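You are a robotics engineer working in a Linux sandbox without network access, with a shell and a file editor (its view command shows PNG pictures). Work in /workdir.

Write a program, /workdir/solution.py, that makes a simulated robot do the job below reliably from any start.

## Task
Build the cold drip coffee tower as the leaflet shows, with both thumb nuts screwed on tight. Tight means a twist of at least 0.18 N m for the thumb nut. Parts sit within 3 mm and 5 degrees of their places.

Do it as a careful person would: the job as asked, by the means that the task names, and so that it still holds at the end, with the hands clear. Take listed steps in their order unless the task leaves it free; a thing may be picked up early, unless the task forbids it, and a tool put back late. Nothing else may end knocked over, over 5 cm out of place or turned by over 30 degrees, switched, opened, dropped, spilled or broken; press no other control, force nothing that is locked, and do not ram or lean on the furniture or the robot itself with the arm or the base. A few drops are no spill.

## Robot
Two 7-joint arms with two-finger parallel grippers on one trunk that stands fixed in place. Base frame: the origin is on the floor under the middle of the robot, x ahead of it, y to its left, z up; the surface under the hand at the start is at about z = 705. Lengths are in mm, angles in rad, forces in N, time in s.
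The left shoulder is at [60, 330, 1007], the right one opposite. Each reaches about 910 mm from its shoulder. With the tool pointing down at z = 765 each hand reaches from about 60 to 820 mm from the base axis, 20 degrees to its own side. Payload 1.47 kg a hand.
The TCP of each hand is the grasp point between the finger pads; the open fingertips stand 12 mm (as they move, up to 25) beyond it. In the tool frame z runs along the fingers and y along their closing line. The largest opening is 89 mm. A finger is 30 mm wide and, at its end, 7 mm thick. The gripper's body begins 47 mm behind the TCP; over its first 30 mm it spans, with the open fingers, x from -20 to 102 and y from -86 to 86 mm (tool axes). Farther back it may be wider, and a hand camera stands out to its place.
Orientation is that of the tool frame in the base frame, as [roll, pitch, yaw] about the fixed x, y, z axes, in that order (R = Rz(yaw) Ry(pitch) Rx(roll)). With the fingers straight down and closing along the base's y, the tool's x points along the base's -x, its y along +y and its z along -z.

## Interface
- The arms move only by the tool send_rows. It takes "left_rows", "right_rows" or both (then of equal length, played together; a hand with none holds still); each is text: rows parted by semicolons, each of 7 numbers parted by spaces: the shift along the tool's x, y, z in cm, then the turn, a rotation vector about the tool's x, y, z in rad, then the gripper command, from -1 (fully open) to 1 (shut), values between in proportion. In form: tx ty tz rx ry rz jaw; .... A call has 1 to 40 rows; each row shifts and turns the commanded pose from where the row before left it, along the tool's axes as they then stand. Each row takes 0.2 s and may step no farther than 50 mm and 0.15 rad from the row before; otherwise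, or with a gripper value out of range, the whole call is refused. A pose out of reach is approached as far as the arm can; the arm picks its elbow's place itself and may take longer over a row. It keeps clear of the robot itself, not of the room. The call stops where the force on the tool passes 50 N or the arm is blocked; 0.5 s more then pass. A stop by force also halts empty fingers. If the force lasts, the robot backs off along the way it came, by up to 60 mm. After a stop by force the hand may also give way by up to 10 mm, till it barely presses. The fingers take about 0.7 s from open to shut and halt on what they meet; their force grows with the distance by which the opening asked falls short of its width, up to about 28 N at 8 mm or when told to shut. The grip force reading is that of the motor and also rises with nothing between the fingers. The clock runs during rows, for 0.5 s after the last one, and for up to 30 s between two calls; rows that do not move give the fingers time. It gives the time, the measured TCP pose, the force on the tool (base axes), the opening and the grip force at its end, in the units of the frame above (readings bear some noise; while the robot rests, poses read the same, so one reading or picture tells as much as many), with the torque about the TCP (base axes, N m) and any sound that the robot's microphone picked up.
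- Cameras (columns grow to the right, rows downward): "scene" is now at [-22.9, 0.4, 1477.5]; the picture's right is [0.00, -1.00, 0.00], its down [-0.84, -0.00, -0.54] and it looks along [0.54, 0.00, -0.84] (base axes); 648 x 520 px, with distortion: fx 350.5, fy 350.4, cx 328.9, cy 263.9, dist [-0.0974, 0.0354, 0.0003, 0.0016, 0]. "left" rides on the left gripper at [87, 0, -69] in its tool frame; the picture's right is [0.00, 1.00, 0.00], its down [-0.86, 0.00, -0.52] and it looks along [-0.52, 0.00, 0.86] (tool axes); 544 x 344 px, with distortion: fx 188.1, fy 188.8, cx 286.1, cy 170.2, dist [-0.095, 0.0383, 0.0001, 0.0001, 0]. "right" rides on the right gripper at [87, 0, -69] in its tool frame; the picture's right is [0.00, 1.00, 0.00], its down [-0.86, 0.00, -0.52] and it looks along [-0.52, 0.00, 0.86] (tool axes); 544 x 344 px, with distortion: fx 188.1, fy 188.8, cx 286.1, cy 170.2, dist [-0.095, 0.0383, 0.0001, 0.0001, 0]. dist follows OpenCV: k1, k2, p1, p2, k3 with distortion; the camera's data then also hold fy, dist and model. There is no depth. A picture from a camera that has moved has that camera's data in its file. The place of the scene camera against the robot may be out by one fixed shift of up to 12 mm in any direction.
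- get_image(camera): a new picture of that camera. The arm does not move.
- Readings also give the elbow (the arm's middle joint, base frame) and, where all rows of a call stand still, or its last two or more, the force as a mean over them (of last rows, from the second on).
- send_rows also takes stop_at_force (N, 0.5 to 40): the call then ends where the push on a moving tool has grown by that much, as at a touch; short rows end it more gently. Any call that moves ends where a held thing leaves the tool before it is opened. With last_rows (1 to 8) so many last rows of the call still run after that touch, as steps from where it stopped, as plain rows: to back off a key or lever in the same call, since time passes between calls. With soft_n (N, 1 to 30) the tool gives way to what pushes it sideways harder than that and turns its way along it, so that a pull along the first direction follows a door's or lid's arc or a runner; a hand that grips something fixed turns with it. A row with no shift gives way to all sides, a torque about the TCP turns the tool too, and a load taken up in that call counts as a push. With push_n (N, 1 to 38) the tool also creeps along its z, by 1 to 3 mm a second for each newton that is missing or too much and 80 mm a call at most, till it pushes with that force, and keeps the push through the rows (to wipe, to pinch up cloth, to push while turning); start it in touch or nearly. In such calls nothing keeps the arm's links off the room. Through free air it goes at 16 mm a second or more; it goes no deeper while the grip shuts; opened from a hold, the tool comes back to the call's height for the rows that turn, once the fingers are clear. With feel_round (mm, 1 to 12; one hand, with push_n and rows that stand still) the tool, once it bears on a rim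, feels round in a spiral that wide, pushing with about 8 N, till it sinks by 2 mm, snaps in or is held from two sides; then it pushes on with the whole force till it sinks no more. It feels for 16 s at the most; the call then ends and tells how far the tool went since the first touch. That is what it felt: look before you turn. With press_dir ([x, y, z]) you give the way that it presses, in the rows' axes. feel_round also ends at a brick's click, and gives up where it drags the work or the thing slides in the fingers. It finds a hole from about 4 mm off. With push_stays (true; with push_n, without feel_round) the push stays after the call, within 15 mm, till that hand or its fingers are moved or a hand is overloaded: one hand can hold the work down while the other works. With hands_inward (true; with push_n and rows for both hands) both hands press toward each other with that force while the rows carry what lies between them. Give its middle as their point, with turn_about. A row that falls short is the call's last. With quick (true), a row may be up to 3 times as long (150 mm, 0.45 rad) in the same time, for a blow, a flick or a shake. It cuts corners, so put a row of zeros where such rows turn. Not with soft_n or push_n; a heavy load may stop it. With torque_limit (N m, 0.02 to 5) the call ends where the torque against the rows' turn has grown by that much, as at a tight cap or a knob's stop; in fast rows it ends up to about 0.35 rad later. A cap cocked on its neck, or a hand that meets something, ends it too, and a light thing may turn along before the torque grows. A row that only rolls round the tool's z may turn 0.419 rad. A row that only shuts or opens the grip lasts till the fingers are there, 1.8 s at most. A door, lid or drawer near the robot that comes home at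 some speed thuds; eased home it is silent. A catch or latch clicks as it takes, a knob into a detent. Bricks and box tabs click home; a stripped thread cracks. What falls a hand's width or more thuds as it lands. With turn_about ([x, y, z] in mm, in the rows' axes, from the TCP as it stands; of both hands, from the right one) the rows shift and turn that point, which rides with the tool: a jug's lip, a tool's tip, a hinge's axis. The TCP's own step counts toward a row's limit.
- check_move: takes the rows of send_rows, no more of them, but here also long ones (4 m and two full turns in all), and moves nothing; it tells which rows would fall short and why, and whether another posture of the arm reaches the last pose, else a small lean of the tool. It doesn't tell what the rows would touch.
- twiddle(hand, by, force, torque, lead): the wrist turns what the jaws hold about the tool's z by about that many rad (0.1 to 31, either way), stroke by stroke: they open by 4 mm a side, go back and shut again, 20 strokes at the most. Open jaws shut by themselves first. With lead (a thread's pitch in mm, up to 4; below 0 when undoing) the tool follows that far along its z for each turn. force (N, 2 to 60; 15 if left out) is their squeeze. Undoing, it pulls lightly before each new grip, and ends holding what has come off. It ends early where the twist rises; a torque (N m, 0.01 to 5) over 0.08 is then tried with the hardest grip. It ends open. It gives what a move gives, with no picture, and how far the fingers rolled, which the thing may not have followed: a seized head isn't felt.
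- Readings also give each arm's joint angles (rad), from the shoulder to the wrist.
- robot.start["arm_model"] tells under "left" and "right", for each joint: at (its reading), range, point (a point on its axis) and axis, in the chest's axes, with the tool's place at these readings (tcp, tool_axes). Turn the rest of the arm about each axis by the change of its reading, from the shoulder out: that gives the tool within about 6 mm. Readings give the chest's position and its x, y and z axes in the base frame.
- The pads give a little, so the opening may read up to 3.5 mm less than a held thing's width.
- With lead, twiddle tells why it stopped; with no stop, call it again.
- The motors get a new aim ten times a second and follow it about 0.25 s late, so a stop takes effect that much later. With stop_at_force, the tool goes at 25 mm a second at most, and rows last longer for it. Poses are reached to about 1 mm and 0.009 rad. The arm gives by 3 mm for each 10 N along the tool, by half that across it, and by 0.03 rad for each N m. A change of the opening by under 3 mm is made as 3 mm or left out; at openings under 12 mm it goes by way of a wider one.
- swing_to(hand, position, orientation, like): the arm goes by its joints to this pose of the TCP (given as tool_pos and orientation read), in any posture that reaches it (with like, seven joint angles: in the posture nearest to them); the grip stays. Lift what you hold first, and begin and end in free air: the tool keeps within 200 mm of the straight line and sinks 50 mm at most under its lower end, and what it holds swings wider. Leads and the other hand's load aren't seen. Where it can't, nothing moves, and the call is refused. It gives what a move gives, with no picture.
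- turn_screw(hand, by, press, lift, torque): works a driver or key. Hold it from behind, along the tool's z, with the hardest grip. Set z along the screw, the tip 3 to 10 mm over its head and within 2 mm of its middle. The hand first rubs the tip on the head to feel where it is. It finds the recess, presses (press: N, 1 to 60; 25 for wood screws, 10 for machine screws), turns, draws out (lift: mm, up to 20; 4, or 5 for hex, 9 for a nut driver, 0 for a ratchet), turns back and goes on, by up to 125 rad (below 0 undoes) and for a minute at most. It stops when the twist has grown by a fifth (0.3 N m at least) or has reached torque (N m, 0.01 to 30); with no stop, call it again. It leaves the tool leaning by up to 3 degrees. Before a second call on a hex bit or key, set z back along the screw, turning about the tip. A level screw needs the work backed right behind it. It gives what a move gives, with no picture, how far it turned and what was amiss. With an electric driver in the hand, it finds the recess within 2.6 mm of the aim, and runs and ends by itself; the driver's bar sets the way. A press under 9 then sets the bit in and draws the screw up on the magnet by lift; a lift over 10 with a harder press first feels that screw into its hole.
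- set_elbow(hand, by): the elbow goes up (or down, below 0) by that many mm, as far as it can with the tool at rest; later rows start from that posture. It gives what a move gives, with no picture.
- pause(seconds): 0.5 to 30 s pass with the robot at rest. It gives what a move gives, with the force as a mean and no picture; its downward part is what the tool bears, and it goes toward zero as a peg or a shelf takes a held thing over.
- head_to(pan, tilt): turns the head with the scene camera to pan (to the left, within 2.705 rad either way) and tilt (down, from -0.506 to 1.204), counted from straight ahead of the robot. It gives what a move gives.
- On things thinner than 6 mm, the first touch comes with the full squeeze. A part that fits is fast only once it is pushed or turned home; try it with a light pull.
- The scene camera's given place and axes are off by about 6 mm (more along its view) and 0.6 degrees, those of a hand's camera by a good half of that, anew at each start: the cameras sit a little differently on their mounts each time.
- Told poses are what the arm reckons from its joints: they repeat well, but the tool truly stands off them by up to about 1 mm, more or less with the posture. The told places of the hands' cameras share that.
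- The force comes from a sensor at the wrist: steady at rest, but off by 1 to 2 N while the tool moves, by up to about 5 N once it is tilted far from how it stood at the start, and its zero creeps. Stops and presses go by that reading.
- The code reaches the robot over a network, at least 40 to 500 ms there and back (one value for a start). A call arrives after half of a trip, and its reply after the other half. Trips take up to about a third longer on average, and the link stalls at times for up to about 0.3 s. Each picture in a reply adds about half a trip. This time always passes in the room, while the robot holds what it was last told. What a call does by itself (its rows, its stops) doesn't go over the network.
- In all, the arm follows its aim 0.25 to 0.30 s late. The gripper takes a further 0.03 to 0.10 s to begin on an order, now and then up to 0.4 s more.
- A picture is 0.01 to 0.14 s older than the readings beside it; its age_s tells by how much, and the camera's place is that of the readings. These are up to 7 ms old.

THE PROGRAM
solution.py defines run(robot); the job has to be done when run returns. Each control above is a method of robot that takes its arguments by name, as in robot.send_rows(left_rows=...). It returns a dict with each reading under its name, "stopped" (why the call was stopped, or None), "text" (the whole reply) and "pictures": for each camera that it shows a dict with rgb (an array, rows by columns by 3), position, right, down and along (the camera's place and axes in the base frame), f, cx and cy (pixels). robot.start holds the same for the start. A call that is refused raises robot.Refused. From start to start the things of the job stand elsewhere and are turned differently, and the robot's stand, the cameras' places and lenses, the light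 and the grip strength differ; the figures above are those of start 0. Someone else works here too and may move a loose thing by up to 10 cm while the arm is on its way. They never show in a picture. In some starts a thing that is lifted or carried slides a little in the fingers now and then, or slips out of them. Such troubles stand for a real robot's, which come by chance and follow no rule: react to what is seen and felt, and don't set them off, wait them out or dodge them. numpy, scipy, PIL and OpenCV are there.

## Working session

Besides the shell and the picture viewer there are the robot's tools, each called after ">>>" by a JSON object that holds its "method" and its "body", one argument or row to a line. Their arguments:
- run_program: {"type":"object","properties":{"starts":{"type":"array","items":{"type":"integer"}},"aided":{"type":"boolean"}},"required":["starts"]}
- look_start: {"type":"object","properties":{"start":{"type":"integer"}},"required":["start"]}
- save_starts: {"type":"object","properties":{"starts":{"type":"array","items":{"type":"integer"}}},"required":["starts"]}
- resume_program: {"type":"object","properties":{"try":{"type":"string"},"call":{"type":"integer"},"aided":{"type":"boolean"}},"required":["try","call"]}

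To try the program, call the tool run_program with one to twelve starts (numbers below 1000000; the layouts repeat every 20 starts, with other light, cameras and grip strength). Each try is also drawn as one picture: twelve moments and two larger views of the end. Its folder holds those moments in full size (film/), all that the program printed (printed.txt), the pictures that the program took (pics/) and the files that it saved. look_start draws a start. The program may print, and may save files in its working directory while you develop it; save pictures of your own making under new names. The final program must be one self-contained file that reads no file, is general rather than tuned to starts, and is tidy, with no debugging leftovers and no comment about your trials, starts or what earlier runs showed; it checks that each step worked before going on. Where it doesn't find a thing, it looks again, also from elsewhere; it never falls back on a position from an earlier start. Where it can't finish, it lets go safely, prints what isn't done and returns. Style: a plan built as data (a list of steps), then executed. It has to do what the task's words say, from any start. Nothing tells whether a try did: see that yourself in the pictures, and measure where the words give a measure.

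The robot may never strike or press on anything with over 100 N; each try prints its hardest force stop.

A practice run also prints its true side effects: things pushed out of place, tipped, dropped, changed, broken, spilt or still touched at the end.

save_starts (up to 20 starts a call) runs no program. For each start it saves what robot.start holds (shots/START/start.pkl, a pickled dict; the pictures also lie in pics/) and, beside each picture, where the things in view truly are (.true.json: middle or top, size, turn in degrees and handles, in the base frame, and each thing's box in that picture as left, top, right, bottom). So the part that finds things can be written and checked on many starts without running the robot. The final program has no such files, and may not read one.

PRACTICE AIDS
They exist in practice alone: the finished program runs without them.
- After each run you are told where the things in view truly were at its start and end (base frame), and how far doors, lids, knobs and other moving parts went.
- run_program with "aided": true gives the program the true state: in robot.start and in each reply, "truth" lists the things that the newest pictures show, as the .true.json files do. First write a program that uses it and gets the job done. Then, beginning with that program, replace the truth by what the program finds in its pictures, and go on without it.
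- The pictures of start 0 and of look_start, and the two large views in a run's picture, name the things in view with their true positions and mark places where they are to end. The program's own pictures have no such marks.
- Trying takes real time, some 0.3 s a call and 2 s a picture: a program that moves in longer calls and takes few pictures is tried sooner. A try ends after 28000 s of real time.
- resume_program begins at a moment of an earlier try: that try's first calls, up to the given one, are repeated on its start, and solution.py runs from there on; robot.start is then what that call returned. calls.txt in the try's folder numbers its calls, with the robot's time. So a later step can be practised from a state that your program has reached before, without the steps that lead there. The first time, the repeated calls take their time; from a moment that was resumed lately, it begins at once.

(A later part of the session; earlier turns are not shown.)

```bash
cd /workdir && wc -l src/*.py dev/*.py && cat src/a_geom.py src/b_parts.py
```

```text
  214 src/a_geom.py
   71 src/b_parts.py
  163 src/c_vision.py
  123 src/d_search.py
  125 src/e_arm.py
  201 src/f_bench.py
  295 src/g_job.py
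   25 dev/lab.py
   17 dev/lattice.py
    1 dev/model.py
   15 dev/scan.py
   27 dev/screw.py
   20 dev/survey.py
   87 dev/trace.py
   19 dev/x.py
 1403 total
"""Builds the cold drip coffee tower of the leaflet.

Every part has a shape model. The hand cameras are calibrated on the tower's base; after that a
part is found by fitting its model's edges to pictures: where it lies, how it sits in the fingers
and where it has been put. PLAN lists the leaflet's steps; run() works through them.
Lengths are in mm, angles in rad, forces in N.
"""
from copy import copy
from dataclasses import dataclass, field
from functools import cache

import cv2
import numpy as np
from scipy.optimize import least_squares
from scipy.spatial.transform import Rotation

UP = np.array([0.0, 0.0, 1.0])
DEG = np.pi / 180


class Trouble(Exception):
    """A step cannot be finished."""


class Setback(Trouble):
    """A step has to be begun again."""


class Slipped(Setback):
    """The part has left the fingers."""


# ---------------------------------------------------------------- poses

def turn(vector):
    return Rotation.from_rotvec(np.array(vector, float)).as_matrix()


def turn_of(matrix):
    return Rotation.from_matrix(matrix).as_rotvec()


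def wrap(angle, period=2 * np.pi):
    return (angle + period / 2) % period - period / 2


def norm(vectors):
    return np.linalg.norm(vectors, axis=-1)


def unit(vectors):
    return vectors / np.maximum(norm(vectors), 1e-9)[..., None]


class Pose:
    """A frame: its origin p and its axes, the columns of R."""

    def __init__(self, p=(0, 0, 0), R=np.eye(3)):
        self.p, self.R = np.array(p, float), np.array(R, float)

    def __matmul__(self, other):
        return Pose(self.place(other.p), self.R @ other.R)

    def place(self, points):
        return np.asarray(points, float) @ self.R.T + self.p

    def local(self, points):
        return (np.asarray(points, float) - self.p) @ self.R

    def inverse(self):
        return Pose(-self.p @ self.R, self.R.T)

    def moved(self, shift, spin=(0, 0, 0)):
        return Pose(self.p + shift, turn(spin) @ self.R)

    def about(self, point, spin):
        return Pose(point + turn(spin) @ (self.p - point), turn(spin) @ self.R)

    @property
    def yaw(self):
        return np.arctan2(self.R[1, 0], self.R[0, 0])

    @property
    def tilt(self):
        return np.arccos(min(1.0, abs(self.R[2, 2])))


def upright(p, yaw=0.0):
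    return Pose(p, turn(UP * yaw))


# ---------------------------------------------------------------- shapes

class Box:
    """A block of the given width and depth about (x, y), between two heights."""

    def __init__(self, width, depth, low, high, x=0.0, y=0.0):
        self.middle = np.array([x, y, (low + high) / 2])
        self.half = np.array([width, depth, high - low]) / 2

    def distance(self, points):
        over = np.abs(points - self.middle) - self.half
        return norm(np.maximum(over, 0)) + np.minimum(over.max(-1), 0)

    def creases(self, step):
        for axis in range(3):
            count = max(5, int(2 * self.half[axis] / step))
            along = np.linspace(-1, 1, count) * max(self.half[axis] - 1.5, 0.5 * self.half[axis])
            tangent = np.eye(3)[axis]
            for a, b in ((1, 1), (1, -1), (-1, 1), (-1, -1)):
                corner = self.middle + np.roll([0, a, b], axis) * self.half
                yield corner + along[:, None] * tangent, np.tile(tangent, (count, 1))

    def outlines(self, eye, step):
        return ()


class Round:
    """A body of revolution about z; its section is a polygon of (radius, height) corners."""
    CELL, RIM = 0.25, 4.0

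    def __init__(self, *section):
        self.section = np.array(section, float)
        self.low = np.array([0, self.section[:, 1].min()]) - self.RIM
        self.high = self.section.max(0) + self.RIM
        corners = np.where(self.section[:, :1] > 0, self.section, self.section - [self.RIM, 0])
        solid = np.zeros(np.ceil((self.high - self.low) / self.CELL).astype(int)[::-1] + 1, np.uint8)
        cv2.fillPoly(solid, [np.round((corners - self.low) / self.CELL).astype(np.int32)], 1)
        outside, inside = (cv2.distanceTransform(m, cv2.DIST_L2, 5) for m in (1 - solid, solid))
        self.table = (outside - np.maximum(inside - 1, 0)) * self.CELL

    def distance(self, points):
        flat = np.stack([np.hypot(points[..., 0], points[..., 1]), points[..., 2]], -1)
        near = np.clip(flat, self.low, self.high)
        cell = np.round((near - self.low) / self.CELL).astype(int)
        return self.table[cell[..., 1], cell[..., 0]] + norm(flat - near)

    def creases(self, step):
        for radius, height in self.section[self.section[:, 0] > 0]:
            a = np.linspace(0, 2 * np.pi, max(16, int(2 * np.pi * radius / step)), endpoint=False)
            yield (np.stack([radius * np.cos(a), radius * np.sin(a), 0 * a + height], 1),
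                   np.stack([-np.sin(a), np.cos(a), 0 * a], 1))

    def outlines(self, eye, step):
        """The lines along which the eye's rays graze the walls."""
        away, facing = max(np.hypot(eye[0], eye[1]), 1e-6), np.arctan2(eye[1], eye[0])
        for (r0, z0), (r1, z1) in zip(self.section, np.roll(self.section, -1, 0)):
            if z1 - z0 < 2 or max(r0, r1) == 0:
                continue
            cosine = (r0 + (r1 - r0) * (eye[2] - z0) / (z1 - z0)) / away
            if abs(cosine) >= 1:
                continue
            count = max(3, int(np.hypot(r1 - r0, z1 - z0) / step * 1.5))
            share = (np.arange(count)[:, None] + 0.5) / count
            for a in facing + np.arccos(cosine) * np.array([-1, 1]):
                start, end = (np.array([r * np.cos(a), r * np.sin(a), z]) for r, z in ((r0, z0), (r1, z1)))
                yield start + share * (end - start), np.tile(unit(end - start), (count, 1))


def disc(radius, low, high):
    return Round((0, low), (radius, low), (radius, high), (0, high))


class Shape:
    """Solids less cuts, with the edges that a camera can see of them."""

    def __init__(self, solids, cuts=(), step=3.0):
        self.solids, self.cuts, self.step = solids, cuts, step
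        lines = [line for body in (*solids, *cuts) for line in body.creases(step)]
        points, tangents = (np.vstack(column) for column in zip(*lines))
        # A real crease has neither half nor all or none of its surroundings inside the shape.
        side = unit(np.cross(tangents, [0.3, 0.5, 0.8]))
        a = np.linspace(0, 2 * np.pi, 32, endpoint=False)[:, None, None]
        around = points + 0.9 * (np.cos(a) * side + np.sin(a) * np.cross(tangents, side))
        filled = (self.distance(around) < 0).mean(0)
        real = (abs(filled - 0.5) > 0.07) & (abs(filled - 0.5) < 0.45)
        self.points, self.tangents = points[real], tangents[real]
        self.middle = (self.points.min(0) + self.points.max(0)) / 2
        self.reach = norm(self.points - self.middle).max() + 2
        self.height = self.points[:, 2].max()
        cloud = np.random.default_rng(0).uniform(self.points.min(0), self.points.max(0), (4000, 3))
        self.core = cloud[self.distance(cloud) < -0.7][:60]

    def distance(self, points):
        gap = np.min([body.distance(points) for body in self.solids], 0)
        for cut in self.cuts:
            gap = np.maximum(gap, 0.02 - cut.distance(points))
        return gap

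    def hides(self, points, eye, margin=-0.35):
        """Which of the points are out of the eye's sight behind this shape."""
        ways, lengths = unit(eye - points), norm(eye - points)
        along = ((self.middle - points) * ways).sum(1)
        spare = self.reach ** 2 - norm(self.middle - points) ** 2 + along ** 2
        hidden = np.zeros(len(points), bool)
        live = np.flatnonzero(spare > 0)
        half = np.sqrt(spare[live])
        at, end = np.maximum(along[live] - half, 1.0), np.minimum(along[live] + half, lengths[live])
        while len(live):
            gap = self.distance(points[live] + at[:, None] * ways[live])
            hidden[live] = (gap < margin) & (at < end)
            at = at + np.maximum(gap, 1.2)
            going = ~hidden[live] & (at < end)
            live, at, end = live[going], at[going], end[going]
        return hidden

    def edges(self, eye):
        """Points and tangents of the creases and outlines that show from the eye."""
        lines = [(self.points, self.tangents)]
        lines += [line for body in self.solids for line in body.outlines(eye, self.step)]
        points, tangents = (np.vstack(column) for column in zip(*lines))
        shown = ~self.hides(points, eye) & (self.distance(points) < 0.5)
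        return points[shown], tangents[shown]


def shelf(outer, inner, hole):
    return Shape([Box(176, 32, 0, 12), disc(outer, 0, 12)],
                 [disc(inner, 0, 12), Box(hole, hole, 0, 12, -70), Box(hole, hole, 0, 12, 70)])


def stopper(flange, plug, mouth, hole):
    return Shape([Round((hole, 0), (plug, 0), (plug, 7), (flange, 7), (flange, 20), (mouth, 20), (hole, 7))])


@dataclass
class Grip:
    width: float
    height: float           # the pads take the part at this height,
    past: float             # and their tips reach so far past it
    pitches: tuple = (30, 40, 20)       # leans of the hand to choose from, degrees
    along: float = 0.0      # off the middle, along the part's x
    sinks: tuple = (0, 3, 6, 9)         # the slides down the pads that the hand's camera can tell apart


@dataclass(eq=False)
class Kind:
    """What is known of a sort of part. Its origin is the middle of its underside."""
    shape: Shape
    tone: tuple             # mean and spread of red/green, blue/green and lightness, against the base's grey
    spread: tuple
    grip: Grip = None
    period: float = 0.0     # the turn that leaves it the same; 0 if it is round
    lean: float = 0.002     # how far it may lean where it lies


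BASE = Kind(Shape([Box(200, 124, 0, 24)],
                  [disc(42.5, 19, 24), Box(15.5, 15.5, 9, 24, -70), Box(15.5, 15.5, 9, 24, 70)]),
            (0, 0, 0), (.08, .08, .35), period=np.pi)
LONG_POST = Kind(Shape([Box(24, 24, 14, 139), Box(14.2, 14.2, 0, 164.5)]),
                 (.33, -.28, -.42), (.1, .08, .35), Grip(24, 122, 14, (0, 15, 25)), np.pi / 2, .01)
SHORT_POST = Kind(Shape([Box(24, 24, 0, 85), disc(4, 85, 107)]),
                  (.28, -.27, -.52), (.1, .08, .35), Grip(24, 66, 14, (0, 15, 25)), np.pi / 2)
CUP_SHELF = Kind(shelf(39, 27.5, 15.5), (.27, -.19, -.1), (.09, .06, .35), Grip(32, 12, 10, (0,), 56), np.pi, .15)
FLASK_SHELF = Kind(shelf(36, 24.5, 10), (.08, -.17, .65), (.06, .08, .3), Grip(32, 12, 10, (0,), 53), np.pi, .15)
NUT = Kind(Shape([Round((0, 0), (13, 0), (13, 15.8), (11, 18), (0, 18))], step=2),
           (.21, -.74, .05), (.12, .2, .6), Grip(26, 18, 12, (0,)))
JUG = Kind(Shape([Round((0, 0), (41, 0), (41, 45), (26, 63), (26, 80), (23.7, 80), (23.7, 60), (0, 60))]),
           (-.07, -.01, .5), (.06, .04, .4), Grip(52, 80.5, 12))
FLASK = Kind(Shape([Round((0, 0), (23.5, 0), (23.5, 20), (41, 35), (41, 70), (26, 88), (26, 104), (23.7, 104),
                          (23.7, 84), (0, 84))]),
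             (-.07, -.01, .5), (.06, .04, .4), Grip(52, 105, 12))
CUP = Kind(Shape([Round((0, 0), (26.5, 0), (26.5, 30), (31, 30), (31, 35), (26.5, 35), (26.5, 64), (23.7, 64),
                        (23.7, 4), (0, 4))]),
           (-.01, -.05, -.4), (.1, .07, .45), Grip(53, 55, 12))
FUNNEL = Kind(stopper(27, 22.5, 17.5, 4.5), (-.01, -.01, -.55), (.06, .05, .3), Grip(54, 18.5, 9))
CUP_LID = Kind(stopper(27.4, 22.5, 18, 4), (.02, -.05, .72), (.05, .05, .3), Grip(55, 18.5, 9))
FLASK_LID = Kind(stopper(26.9, 22.5, 11.8, 11.8), (.66, -.22, -.05), (.14, .08, .4), Grip(54, 18.5, 9))
SIEVE = Kind(Shape([Round((0, 0), (21.6, 0), (21.6, 4.5), (2.8, 4.5), (2.8, 36), (7, 36), (7, 50), (0, 50))], step=2),
             (0, -.02, .05), (.07, .05, .5), Grip(14, 50, 9, (0, 8)))
NEEDLE = Kind(Shape([Round((0, 0), (3, 4), (3, 114), (7, 114), (7, 132), (0, 132))], step=2),
              (.12, -.5, 0), (.14, .3, .5), Grip(14, 126, 10, sinks=(0,)), lean=.02)


def finger_reach(gap):
    """How far the fingertips stand beyond the TCP."""
    return 25 - 13 * (max(gap - 22, 0) / 67) ** 2


@cache
def hand_shape(gap):
    reach = finger_reach(gap)
    fingers = [Box(32, 12, -50, reach + 1, 0, side * (gap / 2 + 7.5)) for side in (-1, 1)]
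    links = [Box(26, 50, -90, reach - 36, 0, side * (gap / 2 + 22)) for side in (-1, 1)]
    return Shape([Box(56, 108, -160, -45, 8), *fingers, *links], step=30)
```

```bash
cd /workdir && cat src/c_vision.py src/d_search.py
```

```text
# ---------------------------------------------------------------- pictures

def tones(colours):
    red, green, blue = np.moveaxis(np.log(np.maximum(colours, 0) + 10), -1, 0)
    return np.stack([red - green, blue - green, green], -1)


class View:
    """One picture and its camera. `masks` are the (shape, pose) pairs of what stood there."""

    def __init__(self, picture, mount=Pose(), grey=(85, 85, 85)):
        axes = np.stack([picture["right"], picture["down"], picture["along"]], 1)
        self.told = Pose(picture["position"], Rotation.from_matrix(axes).as_matrix())
        self.camera = self.told @ mount
        self.masks, self.grey = [], np.array(grey, float)
        self.focus = np.array([picture["f"], picture["fy"]])
        self.centre = np.array([picture["cx"], picture["cy"]])
        self.lens = np.array(picture["dist"], float)
        self.image = cv2.GaussianBlur(np.asarray(picture["rgb"], np.float32), (0, 0), 0.6)
        self.size = np.array(self.image.shape[1::-1])

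    def within(self, frame):
        """This view with everything counted from the given frame."""
        view, back = copy(self), frame.inverse()
        view.camera, view.masks = back @ self.camera, [(shape, back @ pose) for shape, pose in self.masks]
        return view

    def project(self, points):
        local = self.camera.local(points)
        x, y = (np.clip(local[..., i] / np.maximum(local[..., 2], 1.0), -3, 3) for i in (0, 1))
        k1, k2, p1, p2, k3 = self.lens
        r2 = x * x + y * y
        radial = 1 + r2 * (k1 + r2 * (k2 + r2 * k3))
        bent = np.stack([x * radial + 2 * p1 * x * y + p2 * (r2 + 2 * x * x),
                         y * radial + p1 * (r2 + 2 * y * y) + 2 * p2 * x * y], -1)
        return bent * self.focus + self.centre

    def slopes(self, points):
        """Pixels per mm, as (point, base axis, picture axis)."""
        return (self.project(points[:, None] + 0.1 * np.eye(3)) - self.project(points)[:, None]) / 0.1

    def inside(self, pixels, border=4):
        return ((pixels > border) & (pixels < self.size - 1 - border)).all(-1)

    def sees(self, points, shape, pose):
        """Which of these points of a shape (own frame) are in the picture and behind nothing else."""
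        points = pose.place(points)
        seen = self.inside(self.project(points))
        for other, there in self.masks:
            if other.solids is not shape.solids or norm(there.place(shape.middle) - pose.place(shape.middle)) > 25:
                seen[seen] = ~other.hides(there.local(points[seen]), there.local(self.camera.p), 1.0)
        return seen

    def colours(self, pixels):
        grid = pixels.reshape(len(pixels), -1, 2).astype(np.float32)
        found = cv2.remap(self.image, grid, None, cv2.INTER_CUBIC, borderMode=cv2.BORDER_REPLICATE)
        return found.reshape(*pixels.shape[:-1], 3)

    def likeness(self, kind, pixels):
        """How well the colours at these pixels suit the kind, from 0 to 1."""
        off = (tones(self.colours(pixels)) - tones(self.grey) - kind.tone) / kind.spread
        return 1 / (1 + (off ** 2).sum(-1) / 4) ** 2

    def edges(self, shape, pose):
        """The model's edge points that show here, and their tangents, in its own frame."""
        points, tangents = shape.edges(pose.local(self.camera.p))
        seen = self.sees(points, shape, pose)
        return points[seen], tangents[seen]

    def normals(self, points, tangents):
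        along = unit(self.project(points + 0.2 * tangents) - self.project(points))
        return np.stack([-along[:, 1], along[:, 0]], 1)

    def nearest_edges(self, pixels, normals, span):
        """For each pixel: how far along its normal the picture has an edge, and how clear it is."""
        steps = np.arange(-span - 1.5, span + 1.6, 0.5)
        along = normals[:, ::-1] * [1, -1]
        line = pixels[:, None] + steps[:, None] * normals[:, None]
        profile = sum(self.colours(line + side * along[:, None]) for side in (-1, 0, 1)) / 3
        light = (np.maximum(profile, 1) / 128) ** 2         # the lens blurs light, not pixel values
        slope = norm(light[:, 2:] - light[:, :-2])
        before, here, after, steps = slope[:, :-2], slope[:, 1:-1], slope[:, 2:], steps[2:-2]
        contrast = 64 * here / np.sqrt(light[:, 2:-2].mean(2) + 0.05)
        worth = np.sqrt(contrast) * np.exp(-(steps / span) ** 2) * ((here >= before) & (here > after))
        best = np.arange(len(pixels)), worth.argmax(1)
        bend = np.minimum(before[best] + after[best] - 2 * here[best], -1e-9)
        offset = steps[best[1]] + np.clip(0.25 * (before[best] - after[best]) / bend, -0.3, 0.3)
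        strength = contrast[best] * (worth[best] > 0)
        return offset, strength ** 2 / (strength ** 2 + 9.0 ** 2)


@dataclass
class Matches:
    """Model points (own frame) and the picture edges that they should lie on."""
    view: View
    points: np.ndarray
    normals: np.ndarray
    pixels: np.ndarray
    clear: np.ndarray

    @classmethod
    def near(cls, view, pose, points, tangents, span):
        placed = pose.place(points)
        pixels, normals = view.project(placed), view.normals(placed, tangents @ pose.R.T)
        offset, clear = view.nearest_edges(pixels, normals, span)
        return cls(view, points, normals, pixels + offset[:, None] * normals, clear)

    def misses(self, pose):
        """Misses in pixels, and their slopes along the base axes."""
        placed = pose.place(self.points)
        miss = ((self.view.project(placed) - self.pixels) * self.normals).sum(1)
        return miss, np.einsum("nij,nj->ni", self.view.slopes(placed), self.normals)

    def weights(self, miss, scale):
        return self.clear / (1 + (miss / scale) ** 2) ** 2


def as_seen(shape, view, pose):
    """The shape with just the edges that this view shows of it, each moved to where it shows."""
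    points, tangents = view.edges(shape, pose)
    found = Matches.near(view, pose, points, tangents, 2)
    miss, slope = found.misses(pose)
    points = points - (slope * (miss / (slope ** 2).sum(1))[:, None]) @ pose.R
    clear = np.flatnonzero(found.clear > 0.25)
    kept = clear[np.unique(np.round(found.pixels[clear] / 2), axis=0, return_index=True)[1]]
    seen = copy(shape)
    seen.edges = lambda eye: (points[kept], tangents[kept])
    return seen


@dataclass
class Fit:
    pose: Pose
    score: float            # share of the expected edges that the pictures show
    count: int = 0
    matches: list = field(default_factory=list)


def refine(shape, views, pose, slack, spans=(4, 3, 2, 1.5, 1.5), anchor=None, axes=np.eye(3)):
    """Fits the shape to the views. `slack` tells by how much it may shift along and turn about
    the columns of `axes`, counted from the anchor."""
    anchor = anchor or pose
    basis = np.kron(np.eye(2), axes) * slack
    matches = []
    for index, span in enumerate(spans):
        if index % 3 == 0:
            shown = [(view, *view.edges(shape, pose)) for view in views]
        matches = [Matches.near(view, pose, p, t, span) for view, p, t in shown if len(p)]
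        if not matches:
            return Fit(pose, 0.0)
        for _ in range(3):
            strayed = np.linalg.solve(basis, np.r_[pose.p - anchor.p, turn_of(pose.R @ anchor.R.T)])
            matrix, vector = np.eye(6), -strayed
            for match in matches:
                miss, slope = match.misses(pose)
                rows = np.hstack([slope, np.cross(match.points @ pose.R.T, slope)]) @ basis
                weighted = rows.T * match.weights(miss, span / 2) * 2
                matrix, vector = matrix + weighted @ rows, vector - weighted @ miss
            pose = pose.moved(*(basis @ np.linalg.solve(matrix, vector)).reshape(2, 3))
    found = np.concatenate([m.clear * np.exp(-(m.misses(pose)[0] / 0.8) ** 2) for m in matches])
    return Fit(pose, float(found.mean()), len(found), matches)



def plan_maps(kind, views, grid):
    """The views laid onto a level grid: where they show the kind's colour, and edges (as doubled directions)."""
    total, seen = 0.0, 0.5
    for view in views:
        pixels = view.project(grid)
        flat = cv2.GaussianBlur(view.colours(pixels), (0, 0), 0.5)
        slope = cv2.Sobel(flat, -1, 0, 1) + 1j * cv2.Sobel(flat, -1, 1, 0)
        doubled = (slope ** 2).sum(-1)
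        doubled /= abs(doubled) + 45.0 ** 2
        inside = view.inside(pixels)[..., None]
        total = total + np.stack([view.likeness(kind, pixels), doubled.real, doubled.imag], -1) * inside
        seen = seen + inside
    return (total / seen).astype(np.float32)


def blobs(kind, views, middle, half, count, cell=2.0):
    """The upright poses about `middle` at which the views show the kind's colour and its level edges."""
    shape = kind.shape
    points, tangents = shape.edges(UP * 2000)
    points, tangents = points[abs(tangents[:, 2]) < 0.1], tangents[abs(tangents[:, 2]) < 0.1]
    heights, counts = np.unique(points[:, 2].round(1), return_counts=True)
    side = int(np.hypot(*points[:, :2].T).max() / cell) + 3
    near = np.arange(-side, side + 1) * cell
    xs, ys = (middle[i] + np.arange(-half[i] - near[-1], half[i] + near[-1], cell) for i in (0, 1))
    yaws = np.arange(0, kind.period, 5 * DEG if side > 20 else 15 * DEG) if kind.period else [0.0]
    colour, edge = np.zeros((2, len(yaws), len(xs), len(ys)), np.float32)
    for height in heights[np.argsort(-counts)[:3]]:
        maps = plan_maps(kind, views, np.stack(np.broadcast_arrays(xs[:, None], ys, middle[2] + height), -1))
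        level = abs(points[:, 2] - height) < 0.1
        for index, yaw in enumerate(yaws):
            turned = upright((0, 0, 0), yaw)
            section = np.stack(np.broadcast_arrays(near[:, None], near, height - 1), -1)
            solid = shape.distance(turned.local(section)) < 0
            colour[index] += cv2.filter2D(maps[..., 0], -1, solid / max(solid.sum(), 1))
            across = -((tangents[level] @ turned.R.T) @ [1, 1j, 0]) ** 2
            outline = np.zeros(solid.shape, complex)
            np.add.at(outline, tuple(np.round(turned.place(points[level])[:, :2] / cell).astype(int).T + side), across)
            edge[index] += cv2.filter2D(maps[..., 1], -1, outline.real) + cv2.filter2D(maps[..., 2], -1, outline.imag)
    scores = np.maximum(edge, 0) * np.maximum(colour, 0)
    best = scores.max(0) * ((abs(xs - middle[0]) < half[0])[:, None] & (abs(ys - middle[1]) < half[1]))
    for _ in range(count):
        i, j = np.unravel_index(best.argmax(), best.shape)
        if best[i, j] > 0:
            yield upright((xs[i], ys[j], middle[2]), yaws[scores[:, i, j].argmax()])
        best[np.hypot(xs[:, None] - xs[i], ys - ys[j]) < 15] = 0


def colour_fit(kind, views, pose):
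    core = kind.shape.core
    found = [view.likeness(kind, view.project(pose.place(core)))[view.sees(core, kind.shape, pose)] for view in views]
    return float(np.concatenate(found).sum() / (sum(map(len, found)) + 1))


def judged(kind, views, pose, slack, **options):
    """A fit whose score takes in the colour."""
    fit = refine(kind.shape, views, pose, slack, **options)
    fit.score *= np.sqrt(colour_fit(kind, views, fit.pose))
    return fit


def polished(kind, views, fit, slack, **options):
    """Fits again from poses round about, as long as that finds a better one."""
    middle, lean = kind.shape.middle, min(slack[3], 0.12)
    nudges = [(5 * way, 0 * way) for way in np.eye(3)]
    nudges += [(0 * UP, lean * way) for way in np.eye(3)[:2] if lean > 0.03]
    nudges += [(0 * UP, UP * min(0.4, 8 / np.hypot(*kind.shape.points[:, :2].max(0))))] * bool(kind.period)
    for _ in range(3):
        start = fit
        for shift, spin in nudges:
            for sign in (1, -1):
                pose = fit.pose.moved(sign * shift, sign * spin)
                pose.p += fit.pose.R @ middle - pose.R @ middle
                trial = judged(kind, views, pose, slack, **options)
                fit = trial if trial.score > fit.score + 0.01 else fit
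        if fit is start:
            break
    return fit


def candidates(kind, views, middle, half, slack, count=4):
    """Fits of the kind to its likeliest blobs, the best first."""
    fits = [judged(kind, views, pose, slack) for pose in blobs(kind, views, middle, half, count)]
    return sorted(fits, key=lambda fit: -fit.score)


def calibrate(sightings, base):
    """Finds the base's pose and the cameras' seats that suit all pictures of the base best.
    `sightings` holds a list of Matches for each camera."""
    def unpack(x):
        return upright(base.p + x[:3], base.yaw + x[3] / 100), [Pose(m[:3], turn(m[3:] / 100)) for m in x[4:].reshape(-1, 6)]

    def misses(x):
        pose, mounts = unpack(x)
        found = [x[4:] / 30]
        for mount, matches in zip(mounts, sightings):
            for m in matches:
                m.view.camera = m.view.told @ mount
                top = (m.points[:, 2] > BASE.shape.height - 0.1) & (m.clear > 0.3)
                found.append(((m.view.project(pose.place(m.points[top])) - m.pixels[top]) * m.normals[top]).sum(1))
        return np.concatenate(found)

    result = least_squares(misses, np.zeros(4 + 6 * len(sightings)), loss="soft_l1", f_scale=0.3)
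    return *unpack(result.x), float(np.mean(np.abs(misses(result.x)) < 1))


def calibrate_on(base, view_sets):
    """Calibrates each camera by its set of views. Returns the base's pose, the seats and the share of edges met."""
    sightings = []
    for views in view_sets:
        found = [candidates(BASE, [view], base.p, (45, 45), [8, 8, 10, .01, .01, .15], count=1) for view in views]
        sightings.append([fits[0].matches[0] for fits in found if fits and fits[0].score > 0.3])
        if len(sightings[-1]) < len(views) - 2:
            return base, [], 0.0
    for matches in sightings:       # the base looks the same either way round
        for m in matches:
            placed = norm(m.view.project(base.place(m.points)) - m.pixels).sum()
            if norm(m.view.project(base.place(m.points * [-1, -1, 1])) - m.pixels).sum() < placed:
                m.points = m.points * [-1, -1, 1]
    base, mounts, _ = calibrate(sightings, base)
    sightings = [[Matches.near(m.view, base, *m.view.edges(BASE.shape, base), 1.5) for m in matches] for matches in sightings]
    return calibrate(sightings, base)
```

```bash
cd /workdir && cat src/e_arm.py src/f_bench.py
```

```text
# ---------------------------------------------------------------- arms

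CAMERA = Pose([86.7, 0, -68.8], turn([-0.4258, -0.425, 1.5285]))       # a hand's camera in its tool frame
WIDEST = 89.0


def tool_axes(heading, pitch=0.0):
    """Fingers down, the camera toward the heading, and the fingers leaning that way by the pitch."""
    return turn(UP * heading) @ turn([0, -pitch, 0]) @ np.diag([1.0, -1.0, -1.0])


def line(start, goal, count):
    """Poses from start to goal. The hand turns by way of its middle position, never round the back."""
    middle = tool_axes(0)
    first, last = turn_of(start.R @ middle.T), turn_of(goal.R @ middle.T)
    return [Pose(start.p + share * (goal.p - start.p), turn(first + share * (last - first)) @ middle)
            for share in np.linspace(0, 1, count + 1)]


class Arm:
    def __init__(self, robot, side):
        self.robot, self.side, self.reply = robot, side, robot.start
        self.model = {key: np.array(value, float) for key, value in robot.start["arm_model"][side].items()}
        self.chest = Pose(robot.start["chest position"], np.transpose(robot.start["chest axes"]))
        self.shoulder = self.chest.place(self.model["point"][0])
        self.outward = np.sign(self.shoulder[1])
        self.mount, self.grey = Pose(), (85, 85, 85)        # the camera's true seat and its view of the base's grey
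        self.bias = np.zeros(3)                             # the tool's place by its camera, less its reading
        self.opening = WIDEST
        self.holds, self.held = None, Pose()                # the part in the fingers and its pose in the tool frame
        self.outline = None                                 # its edges as they showed when it was gripped

    def read(self, name):
        return np.array(self.reply[f"{self.side}_{name}"], float)

    @property
    def pose(self):
        return Pose(self.read("tool_pos") + self.bias, Rotation.from_euler("xyz", self.read("orientation")).as_matrix())

    @property
    def gap(self):
        return float(self.read("finger_gap"))

    @property
    def force(self):
        return self.read("wrist_force")

    def forward(self, angles):
        """The tool's pose, and each joint's axis and point."""
        frame, axes, points = self.chest, [], []
        for axis, point, angle in zip(self.model["axis"], self.model["point"], angles - self.model["at"]):
            axes.append(frame.R @ axis)
            points.append(frame.place(point))
            spin = turn(axis * angle)
            frame = frame @ Pose(point - spin @ point, spin)
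        return frame @ Pose(self.model["tcp"], self.model["tool_axes"].T), np.array(axes), np.array(points)

    def posture(self, pose):
        """Joint angles for the pose with the elbow up, or None where the arm does not reach it with ease."""
        way = pose.p - self.shoulder
        angles = np.array([np.arctan2(way[1], way[0]) * self.model["axis"][0][2], 0.2, 0, 1.8, 0, 1.2, 0])
        for _ in range(40):
            tool, axes, points = self.forward(angles)
            miss = np.r_[pose.p - tool.p, 300 * turn_of(pose.R @ tool.R.T)]
            if norm(miss) < 0.3:
                low, high = self.model["range"].T
                easy = (angles > low + 0.15).all() and (angles < high - 0.15).all()
                return angles if easy and norm(points[4] - self.shoulder) < 635 and angles[5] > 0.15 else None
            slopes = np.vstack([np.cross(axes, tool.p - points).T, 300 * axes.T])
            slopes[:, 2] = 0
            change = slopes.T @ np.linalg.solve(slopes @ slopes.T + 100 * np.eye(6), miss)
            angles = angles + change / max(1, np.abs(change).max() / 0.3)
        return None

    def send(self, rows, **options):
        jaw = 1 - 2 * self.opening / WIDEST
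        text = ";".join(" ".join(f"{value:.5f}" for value in (*row, jaw)) for row in rows)
        self.reply = self.robot.send_rows(**{f"{self.side}_rows": text}, **options)
        if self.holds and (self.gap < self.holds.kind.grip.width - 5 or "left the tool" in (self.reply["stopped"] or "")):
            raise Slipped(f"the {self.holds.name} slipped out of the fingers")
        return self.reply["stopped"]

    def move(self, goal, step=45.0, **options):
        """Goes straight to the goal in rows of `step` mm. Tells why it stopped short, if it did."""
        start = self.pose
        ends = line(start, goal, 8)
        angle = sum(norm(turn_of(a.R.T @ b.R)) for a, b in zip(ends, ends[1:]))
        poses = line(start, goal, int(max(norm(goal.p - start.p) / step, angle / 0.13)) + 1)
        rows = [np.r_[a.local(b.p) / 10, turn_of(a.R.T @ b.R)] for a, b in zip(poses, poses[1:])]
        rows.append(np.zeros(6))
        for first in range(0, len(rows), 40):
            stopped = self.send(rows[first:first + 40], **options)
            if stopped:
                return stopped
        return None

    def go(self, goal, step=45.0):
        """A move through what should be free air."""
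        stopped = self.move(goal, step)
        if stopped:
            raise Setback(f"the {self.side} arm stopped on its way: {stopped}")

    def shift(self, by, step=45.0, **options):
        return self.move(self.pose.moved(by), step, **options)

    def roll(self, by, step, **options):
        """Turns the hand about its own axis, clockwise. Tells whether the twist rose to its limit."""
        count = int(abs(by) / step) + 1
        return "torque" in (self.send([np.r_[np.zeros(5), by / count]] * count + [np.zeros(6)], **options) or "")

    def open_to(self, opening):
        self.opening = float(np.clip(opening, 0, WIDEST))
        self.send([np.zeros(6)] * 2)

    def swing(self, goal):
        self.reply = self.robot.swing_to(hand=self.side, position=goal.p.tolist(), like=self.posture(goal).tolist(),
                                         orientation=Rotation.from_matrix(goal.R).as_euler("xyz").tolist())

    def look(self):
        view = View(self.robot.get_image(camera=self.side)["pictures"][self.side], self.mount, self.grey)
        self.bias = (view.told @ CAMERA.inverse()).p - self.read("tool_pos")
        view.masks.append((hand_shape(round(self.gap)), self.pose))
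        return view


# ---------------------------------------------------------------- the bench

TABLE = 705.0       # about; the base tells it exactly
FOUND = 0.22        # the score from which a fit counts
# Views of the base for calibration: heading, pitch (degrees), and the TCP from the base's foot (ahead, outward, up).
BASE_VIEWS = [(0, 25, (-50, 30, 250)), (0, 0, (-70, 100, 200)), (-80, 0, (-30, 30, 200)), (0, 0, (-60, 0, 300)),
              (0, 10, (-10, -70, 200)), (80, 0, (-20, 10, 210)), (0, 20, (-20, 0, 150))]
# Views of the parts on either side, likewise, and those for a second search.
SIDE_VIEWS = [(0, 25, (-50, 210, 245)), (0, 25, (-70, 400, 255)), (0, 25, (-140, 300, 270))]
MORE_VIEWS = [(0, 10, (-120, 100, 300)), (0, 10, (-100, 330, 300)), (0, 30, (-20, 300, 330))]


@dataclass(eq=False)
class Part:
    name: str
    kind: Kind
    pose: Pose = None
    views: list = field(default_factory=list)       # the latest views of it at this place
    placed: bool = False

    @property
    def middle(self):
        return self.pose.place(self.kind.shape.middle)

    @property
    def top(self):
        return self.pose.place(self.kind.shape.points)[:, 2].max()

    @property
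    def slack(self):
        """How far a fit of it may stray where it lies loose."""
        return np.array([8, 8, 1.5 + 15 * self.kind.lean, self.kind.lean, self.kind.lean, .2])


class Bench:
    """The arms, the parts and what is known of where they are."""

    def __init__(self, robot, parts):
        self.robot, self.arms = robot, [Arm(robot, "left"), Arm(robot, "right")]
        self.base = Part("tower base", BASE, placed=True)
        self.parts = {part.name: part for part in (self.base, *parts)}
        self.active = None

    def known(self, but=()):
        return [part for part in self.parts.values() if part.pose and part not in but]

    def look(self, arm):
        view = arm.look()
        if arm.holds:
            arm.holds.pose = arm.pose @ arm.held
        view.masks += [(part.kind.shape, part.pose) for part in self.known()]
        return view

    # ---- getting about

    def home(self, arm):
        middle = self.base.pose.p[1] if self.base.pose else 0.0
        return Pose([380, middle + arm.outward * 400, 1090], tool_axes(0, 10 * DEG))

    def use(self, arm):
        """Sends the other arm out of the way."""
        other, self.active = self.active, arm
        if other not in (arm, None):
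            self.travel(other, self.home(other))
            other.swing(self.home(other))

    def travel(self, arm, goal):
        """Up, across above all that stands near the way, and down."""
        start, way = arm.pose, (goal.p - arm.pose.p)[:2]
        hang = 30.0
        if arm.holds:
            hang = max(hang, *(tool.p[2] - (tool @ arm.held).place(arm.holds.kind.shape.points)[:, 2].min() for tool in (start, goal)))
        height = TABLE + 60
        for part in self.known([arm.holds]):
            offset = (part.middle - start.p)[:2]
            if norm(offset - way * np.clip(offset @ way / max(way @ way, 1), 0, 1)) < 150:
                height = max(height, part.top + 18)
        height += hang
        stations = [Pose((*start.p[:2], height), start.R)] * bool(start.p[2] < height - 3)
        stations += [Pose((*goal.p[:2], height), goal.R)] * bool(goal.p[2] < height - 3)
        for station in (*stations, goal):
            arm.go(station)

    def clearance(self, tool, gap, but):
        """The room between the hand and the parts."""
        hand = hand_shape(round(gap))
        corners, room = tool.place(hand.points), 100.0
        for part in self.known(but):
            if norm(part.middle - tool.place(hand.middle)) < hand.reach + part.kind.shape.reach + 20:
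                room = min(room, part.kind.shape.distance(part.pose.local(corners)).min(),
                           hand.distance(tool.local(part.pose.place(part.kind.shape.points))).min())
        return room

    # ---- the first survey

    def spot_base(self):
        for head in (None, (0.0, 1.0), (0.3, 0.85), (-0.3, 0.85)):
            if head:
                self.robot.head_to(pan=head[0], tilt=head[1])
            view = View(self.robot.get_image(camera="scene")["pictures"]["scene"])
            fits = candidates(BASE, [view], (500, 0, TABLE + 5), (230, 320), [10, 10, 8, .01, .01, .1], count=6)
            if fits and fits[0].score > 0.3:
                return upright((*fits[0].pose.p[:2], TABLE), fits[0].pose.yaw)
        raise Trouble("the tower base is not to be seen")

    def views_from(self, arm, stations):
        self.use(arm)
        views = []
        for heading, pitch, (ahead, outward, up) in stations:
            place = self.base.pose.p + [ahead, outward * arm.outward, up]
            place[0] = max(place[0], 300)
            self.travel(arm, Pose(place, tool_axes(heading * DEG, pitch * DEG)))
            views.append(arm.look())
        return views

    def survey(self):
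        """Calibrates both hand cameras on the base and finds all parts."""
        for arm in self.arms:
            arm.swing(self.home(arm))
        for _ in range(3):
            self.base.pose = self.spot_base()
            view_sets = [self.views_from(arm, BASE_VIEWS + SIDE_VIEWS) for arm in self.arms]
            pose, mounts, share = calibrate_on(self.base.pose, [views[:len(BASE_VIEWS)] for views in view_sets])
            if share > 0.85:
                break
            self.use(None)
        else:
            raise Trouble("the hand cameras could not be calibrated")
        self.base.pose = pose
        top = np.array([(x, y, 24) for x in (-88, -55, 55, 88) for y in (-45, -25, 25, 45)])
        for arm, views, arm.mount in zip(self.arms, view_sets, mounts):
            for view in views:
                view.camera = view.told @ arm.mount
            arm.grey = np.median(np.vstack([view.colours(view.project(pose.place(top)))[view.sees(top, BASE.shape, pose)]
                                            for view in views]), 0)
            for view in views:
                view.grey = arm.grey
        self.identify([views[len(BASE_VIEWS):] for views in view_sets])
        if len(self.known()) < len(self.parts):
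            self.identify([self.views_from(arm, MORE_VIEWS) for arm in self.arms])

    def free(self, part, pose):
        """Whether the part may be at this pose: on the table or a tray, and not where another one is."""
        points = pose.place(part.kind.shape.core)
        return (-6 < pose.place(part.kind.shape.points)[:, 2].min() - self.base.pose.p[2] < 18 and
                all((other.kind.shape.distance(other.pose.local(points)) < 0).mean() < 0.15
                    and norm(other.middle - pose.place(part.kind.shape.middle)) > 20 for other in self.known([part])))

    def search(self, part, views, middle, half, count=3):
        floor = self.base.pose.p[2] + (10 if part.kind.period == np.pi else 4)
        fits = candidates(part.kind, views, (*middle[:2], floor), half, part.slack, count)
        return [polished(part.kind, views, fit, part.slack) if part.kind.period == np.pi and fit.score > 0.12 else fit for fit in fits]

    def identify(self, view_sets):
        """Gives each missing part the best fit of its kind that no other part has taken."""
        missing = [part for part in self.parts.values() if not part.pose]
        offers = []
        for arm, views in zip(self.arms, view_sets):
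            for part in {part.kind: part for part in missing}.values():
                middle = (460, self.base.pose.p[1] + arm.outward * 270)
                offers += [(fit, part.kind, views) for fit in self.search(part, views, middle, (280, 280), count=4)]
        for fit, kind, views in sorted(offers, key=lambda offer: -offer[0].score):
            part = next((part for part in missing if part.kind is kind and not part.pose), None)
            if part and fit.score > FOUND + 0.05 and self.free(part, fit.pose):
                part.pose, part.views = fit.pose, list(views)
        for view in sum(view_sets, []):
            view.masks += [(part.kind.shape, part.pose) for part in self.known()]

    # ---- keeping track

    def track(self, part, view):
        """Brings a loose part's pose up to date. Tells whether it is still where it was."""
        fit = judged(part.kind, [view], part.pose, part.slack)
        for other in self.search(part, [view], part.middle, (115, 115), count=2):
            if norm(other.pose.p - fit.pose.p) > 6 and other.score > fit.score * 1.2 and self.free(part, other.pose):
                fit = other
        if fit.score < FOUND or norm(fit.pose.place(part.kind.shape.middle) - part.middle) > 7:
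            part.views = []
            part.pose = fit.pose if fit.score >= FOUND else part.pose
            return False
        part.views = part.views[-4:] + [view]
        part.pose = refine(part.kind.shape, part.views, part.pose, part.slack * [1, 1, .1, 1, 1, 1]).pose
        return True

    def find_again(self, arm, part, near):
        """Looks for a part about a place from three sides, and then all over the table."""
        part.pose, views = None, []
        for ahead, aside in ((-30, 70), (-30, -70), (-90, 0)):
            place = np.array([max(near[0] + ahead, 300), near[1] + aside, TABLE + 240])
            self.travel(arm, Pose(place, tool_axes(0, 20 * DEG)))
            views.append(self.look(arm))
        fits = [fit for fit in self.search(part, views, near, (160, 160), count=5) if self.free(part, fit.pose)]
        if fits and fits[0].score > FOUND + 0.05:
            part.pose, part.views = fits[0].pose, views
        for stations in (SIDE_VIEWS, MORE_VIEWS):
            if not part.pose:
                self.identify([self.views_from(arm, stations) for arm in self.arms])
        if not part.pose:
            raise Trouble(f"the {part.name} is not to be found")
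```

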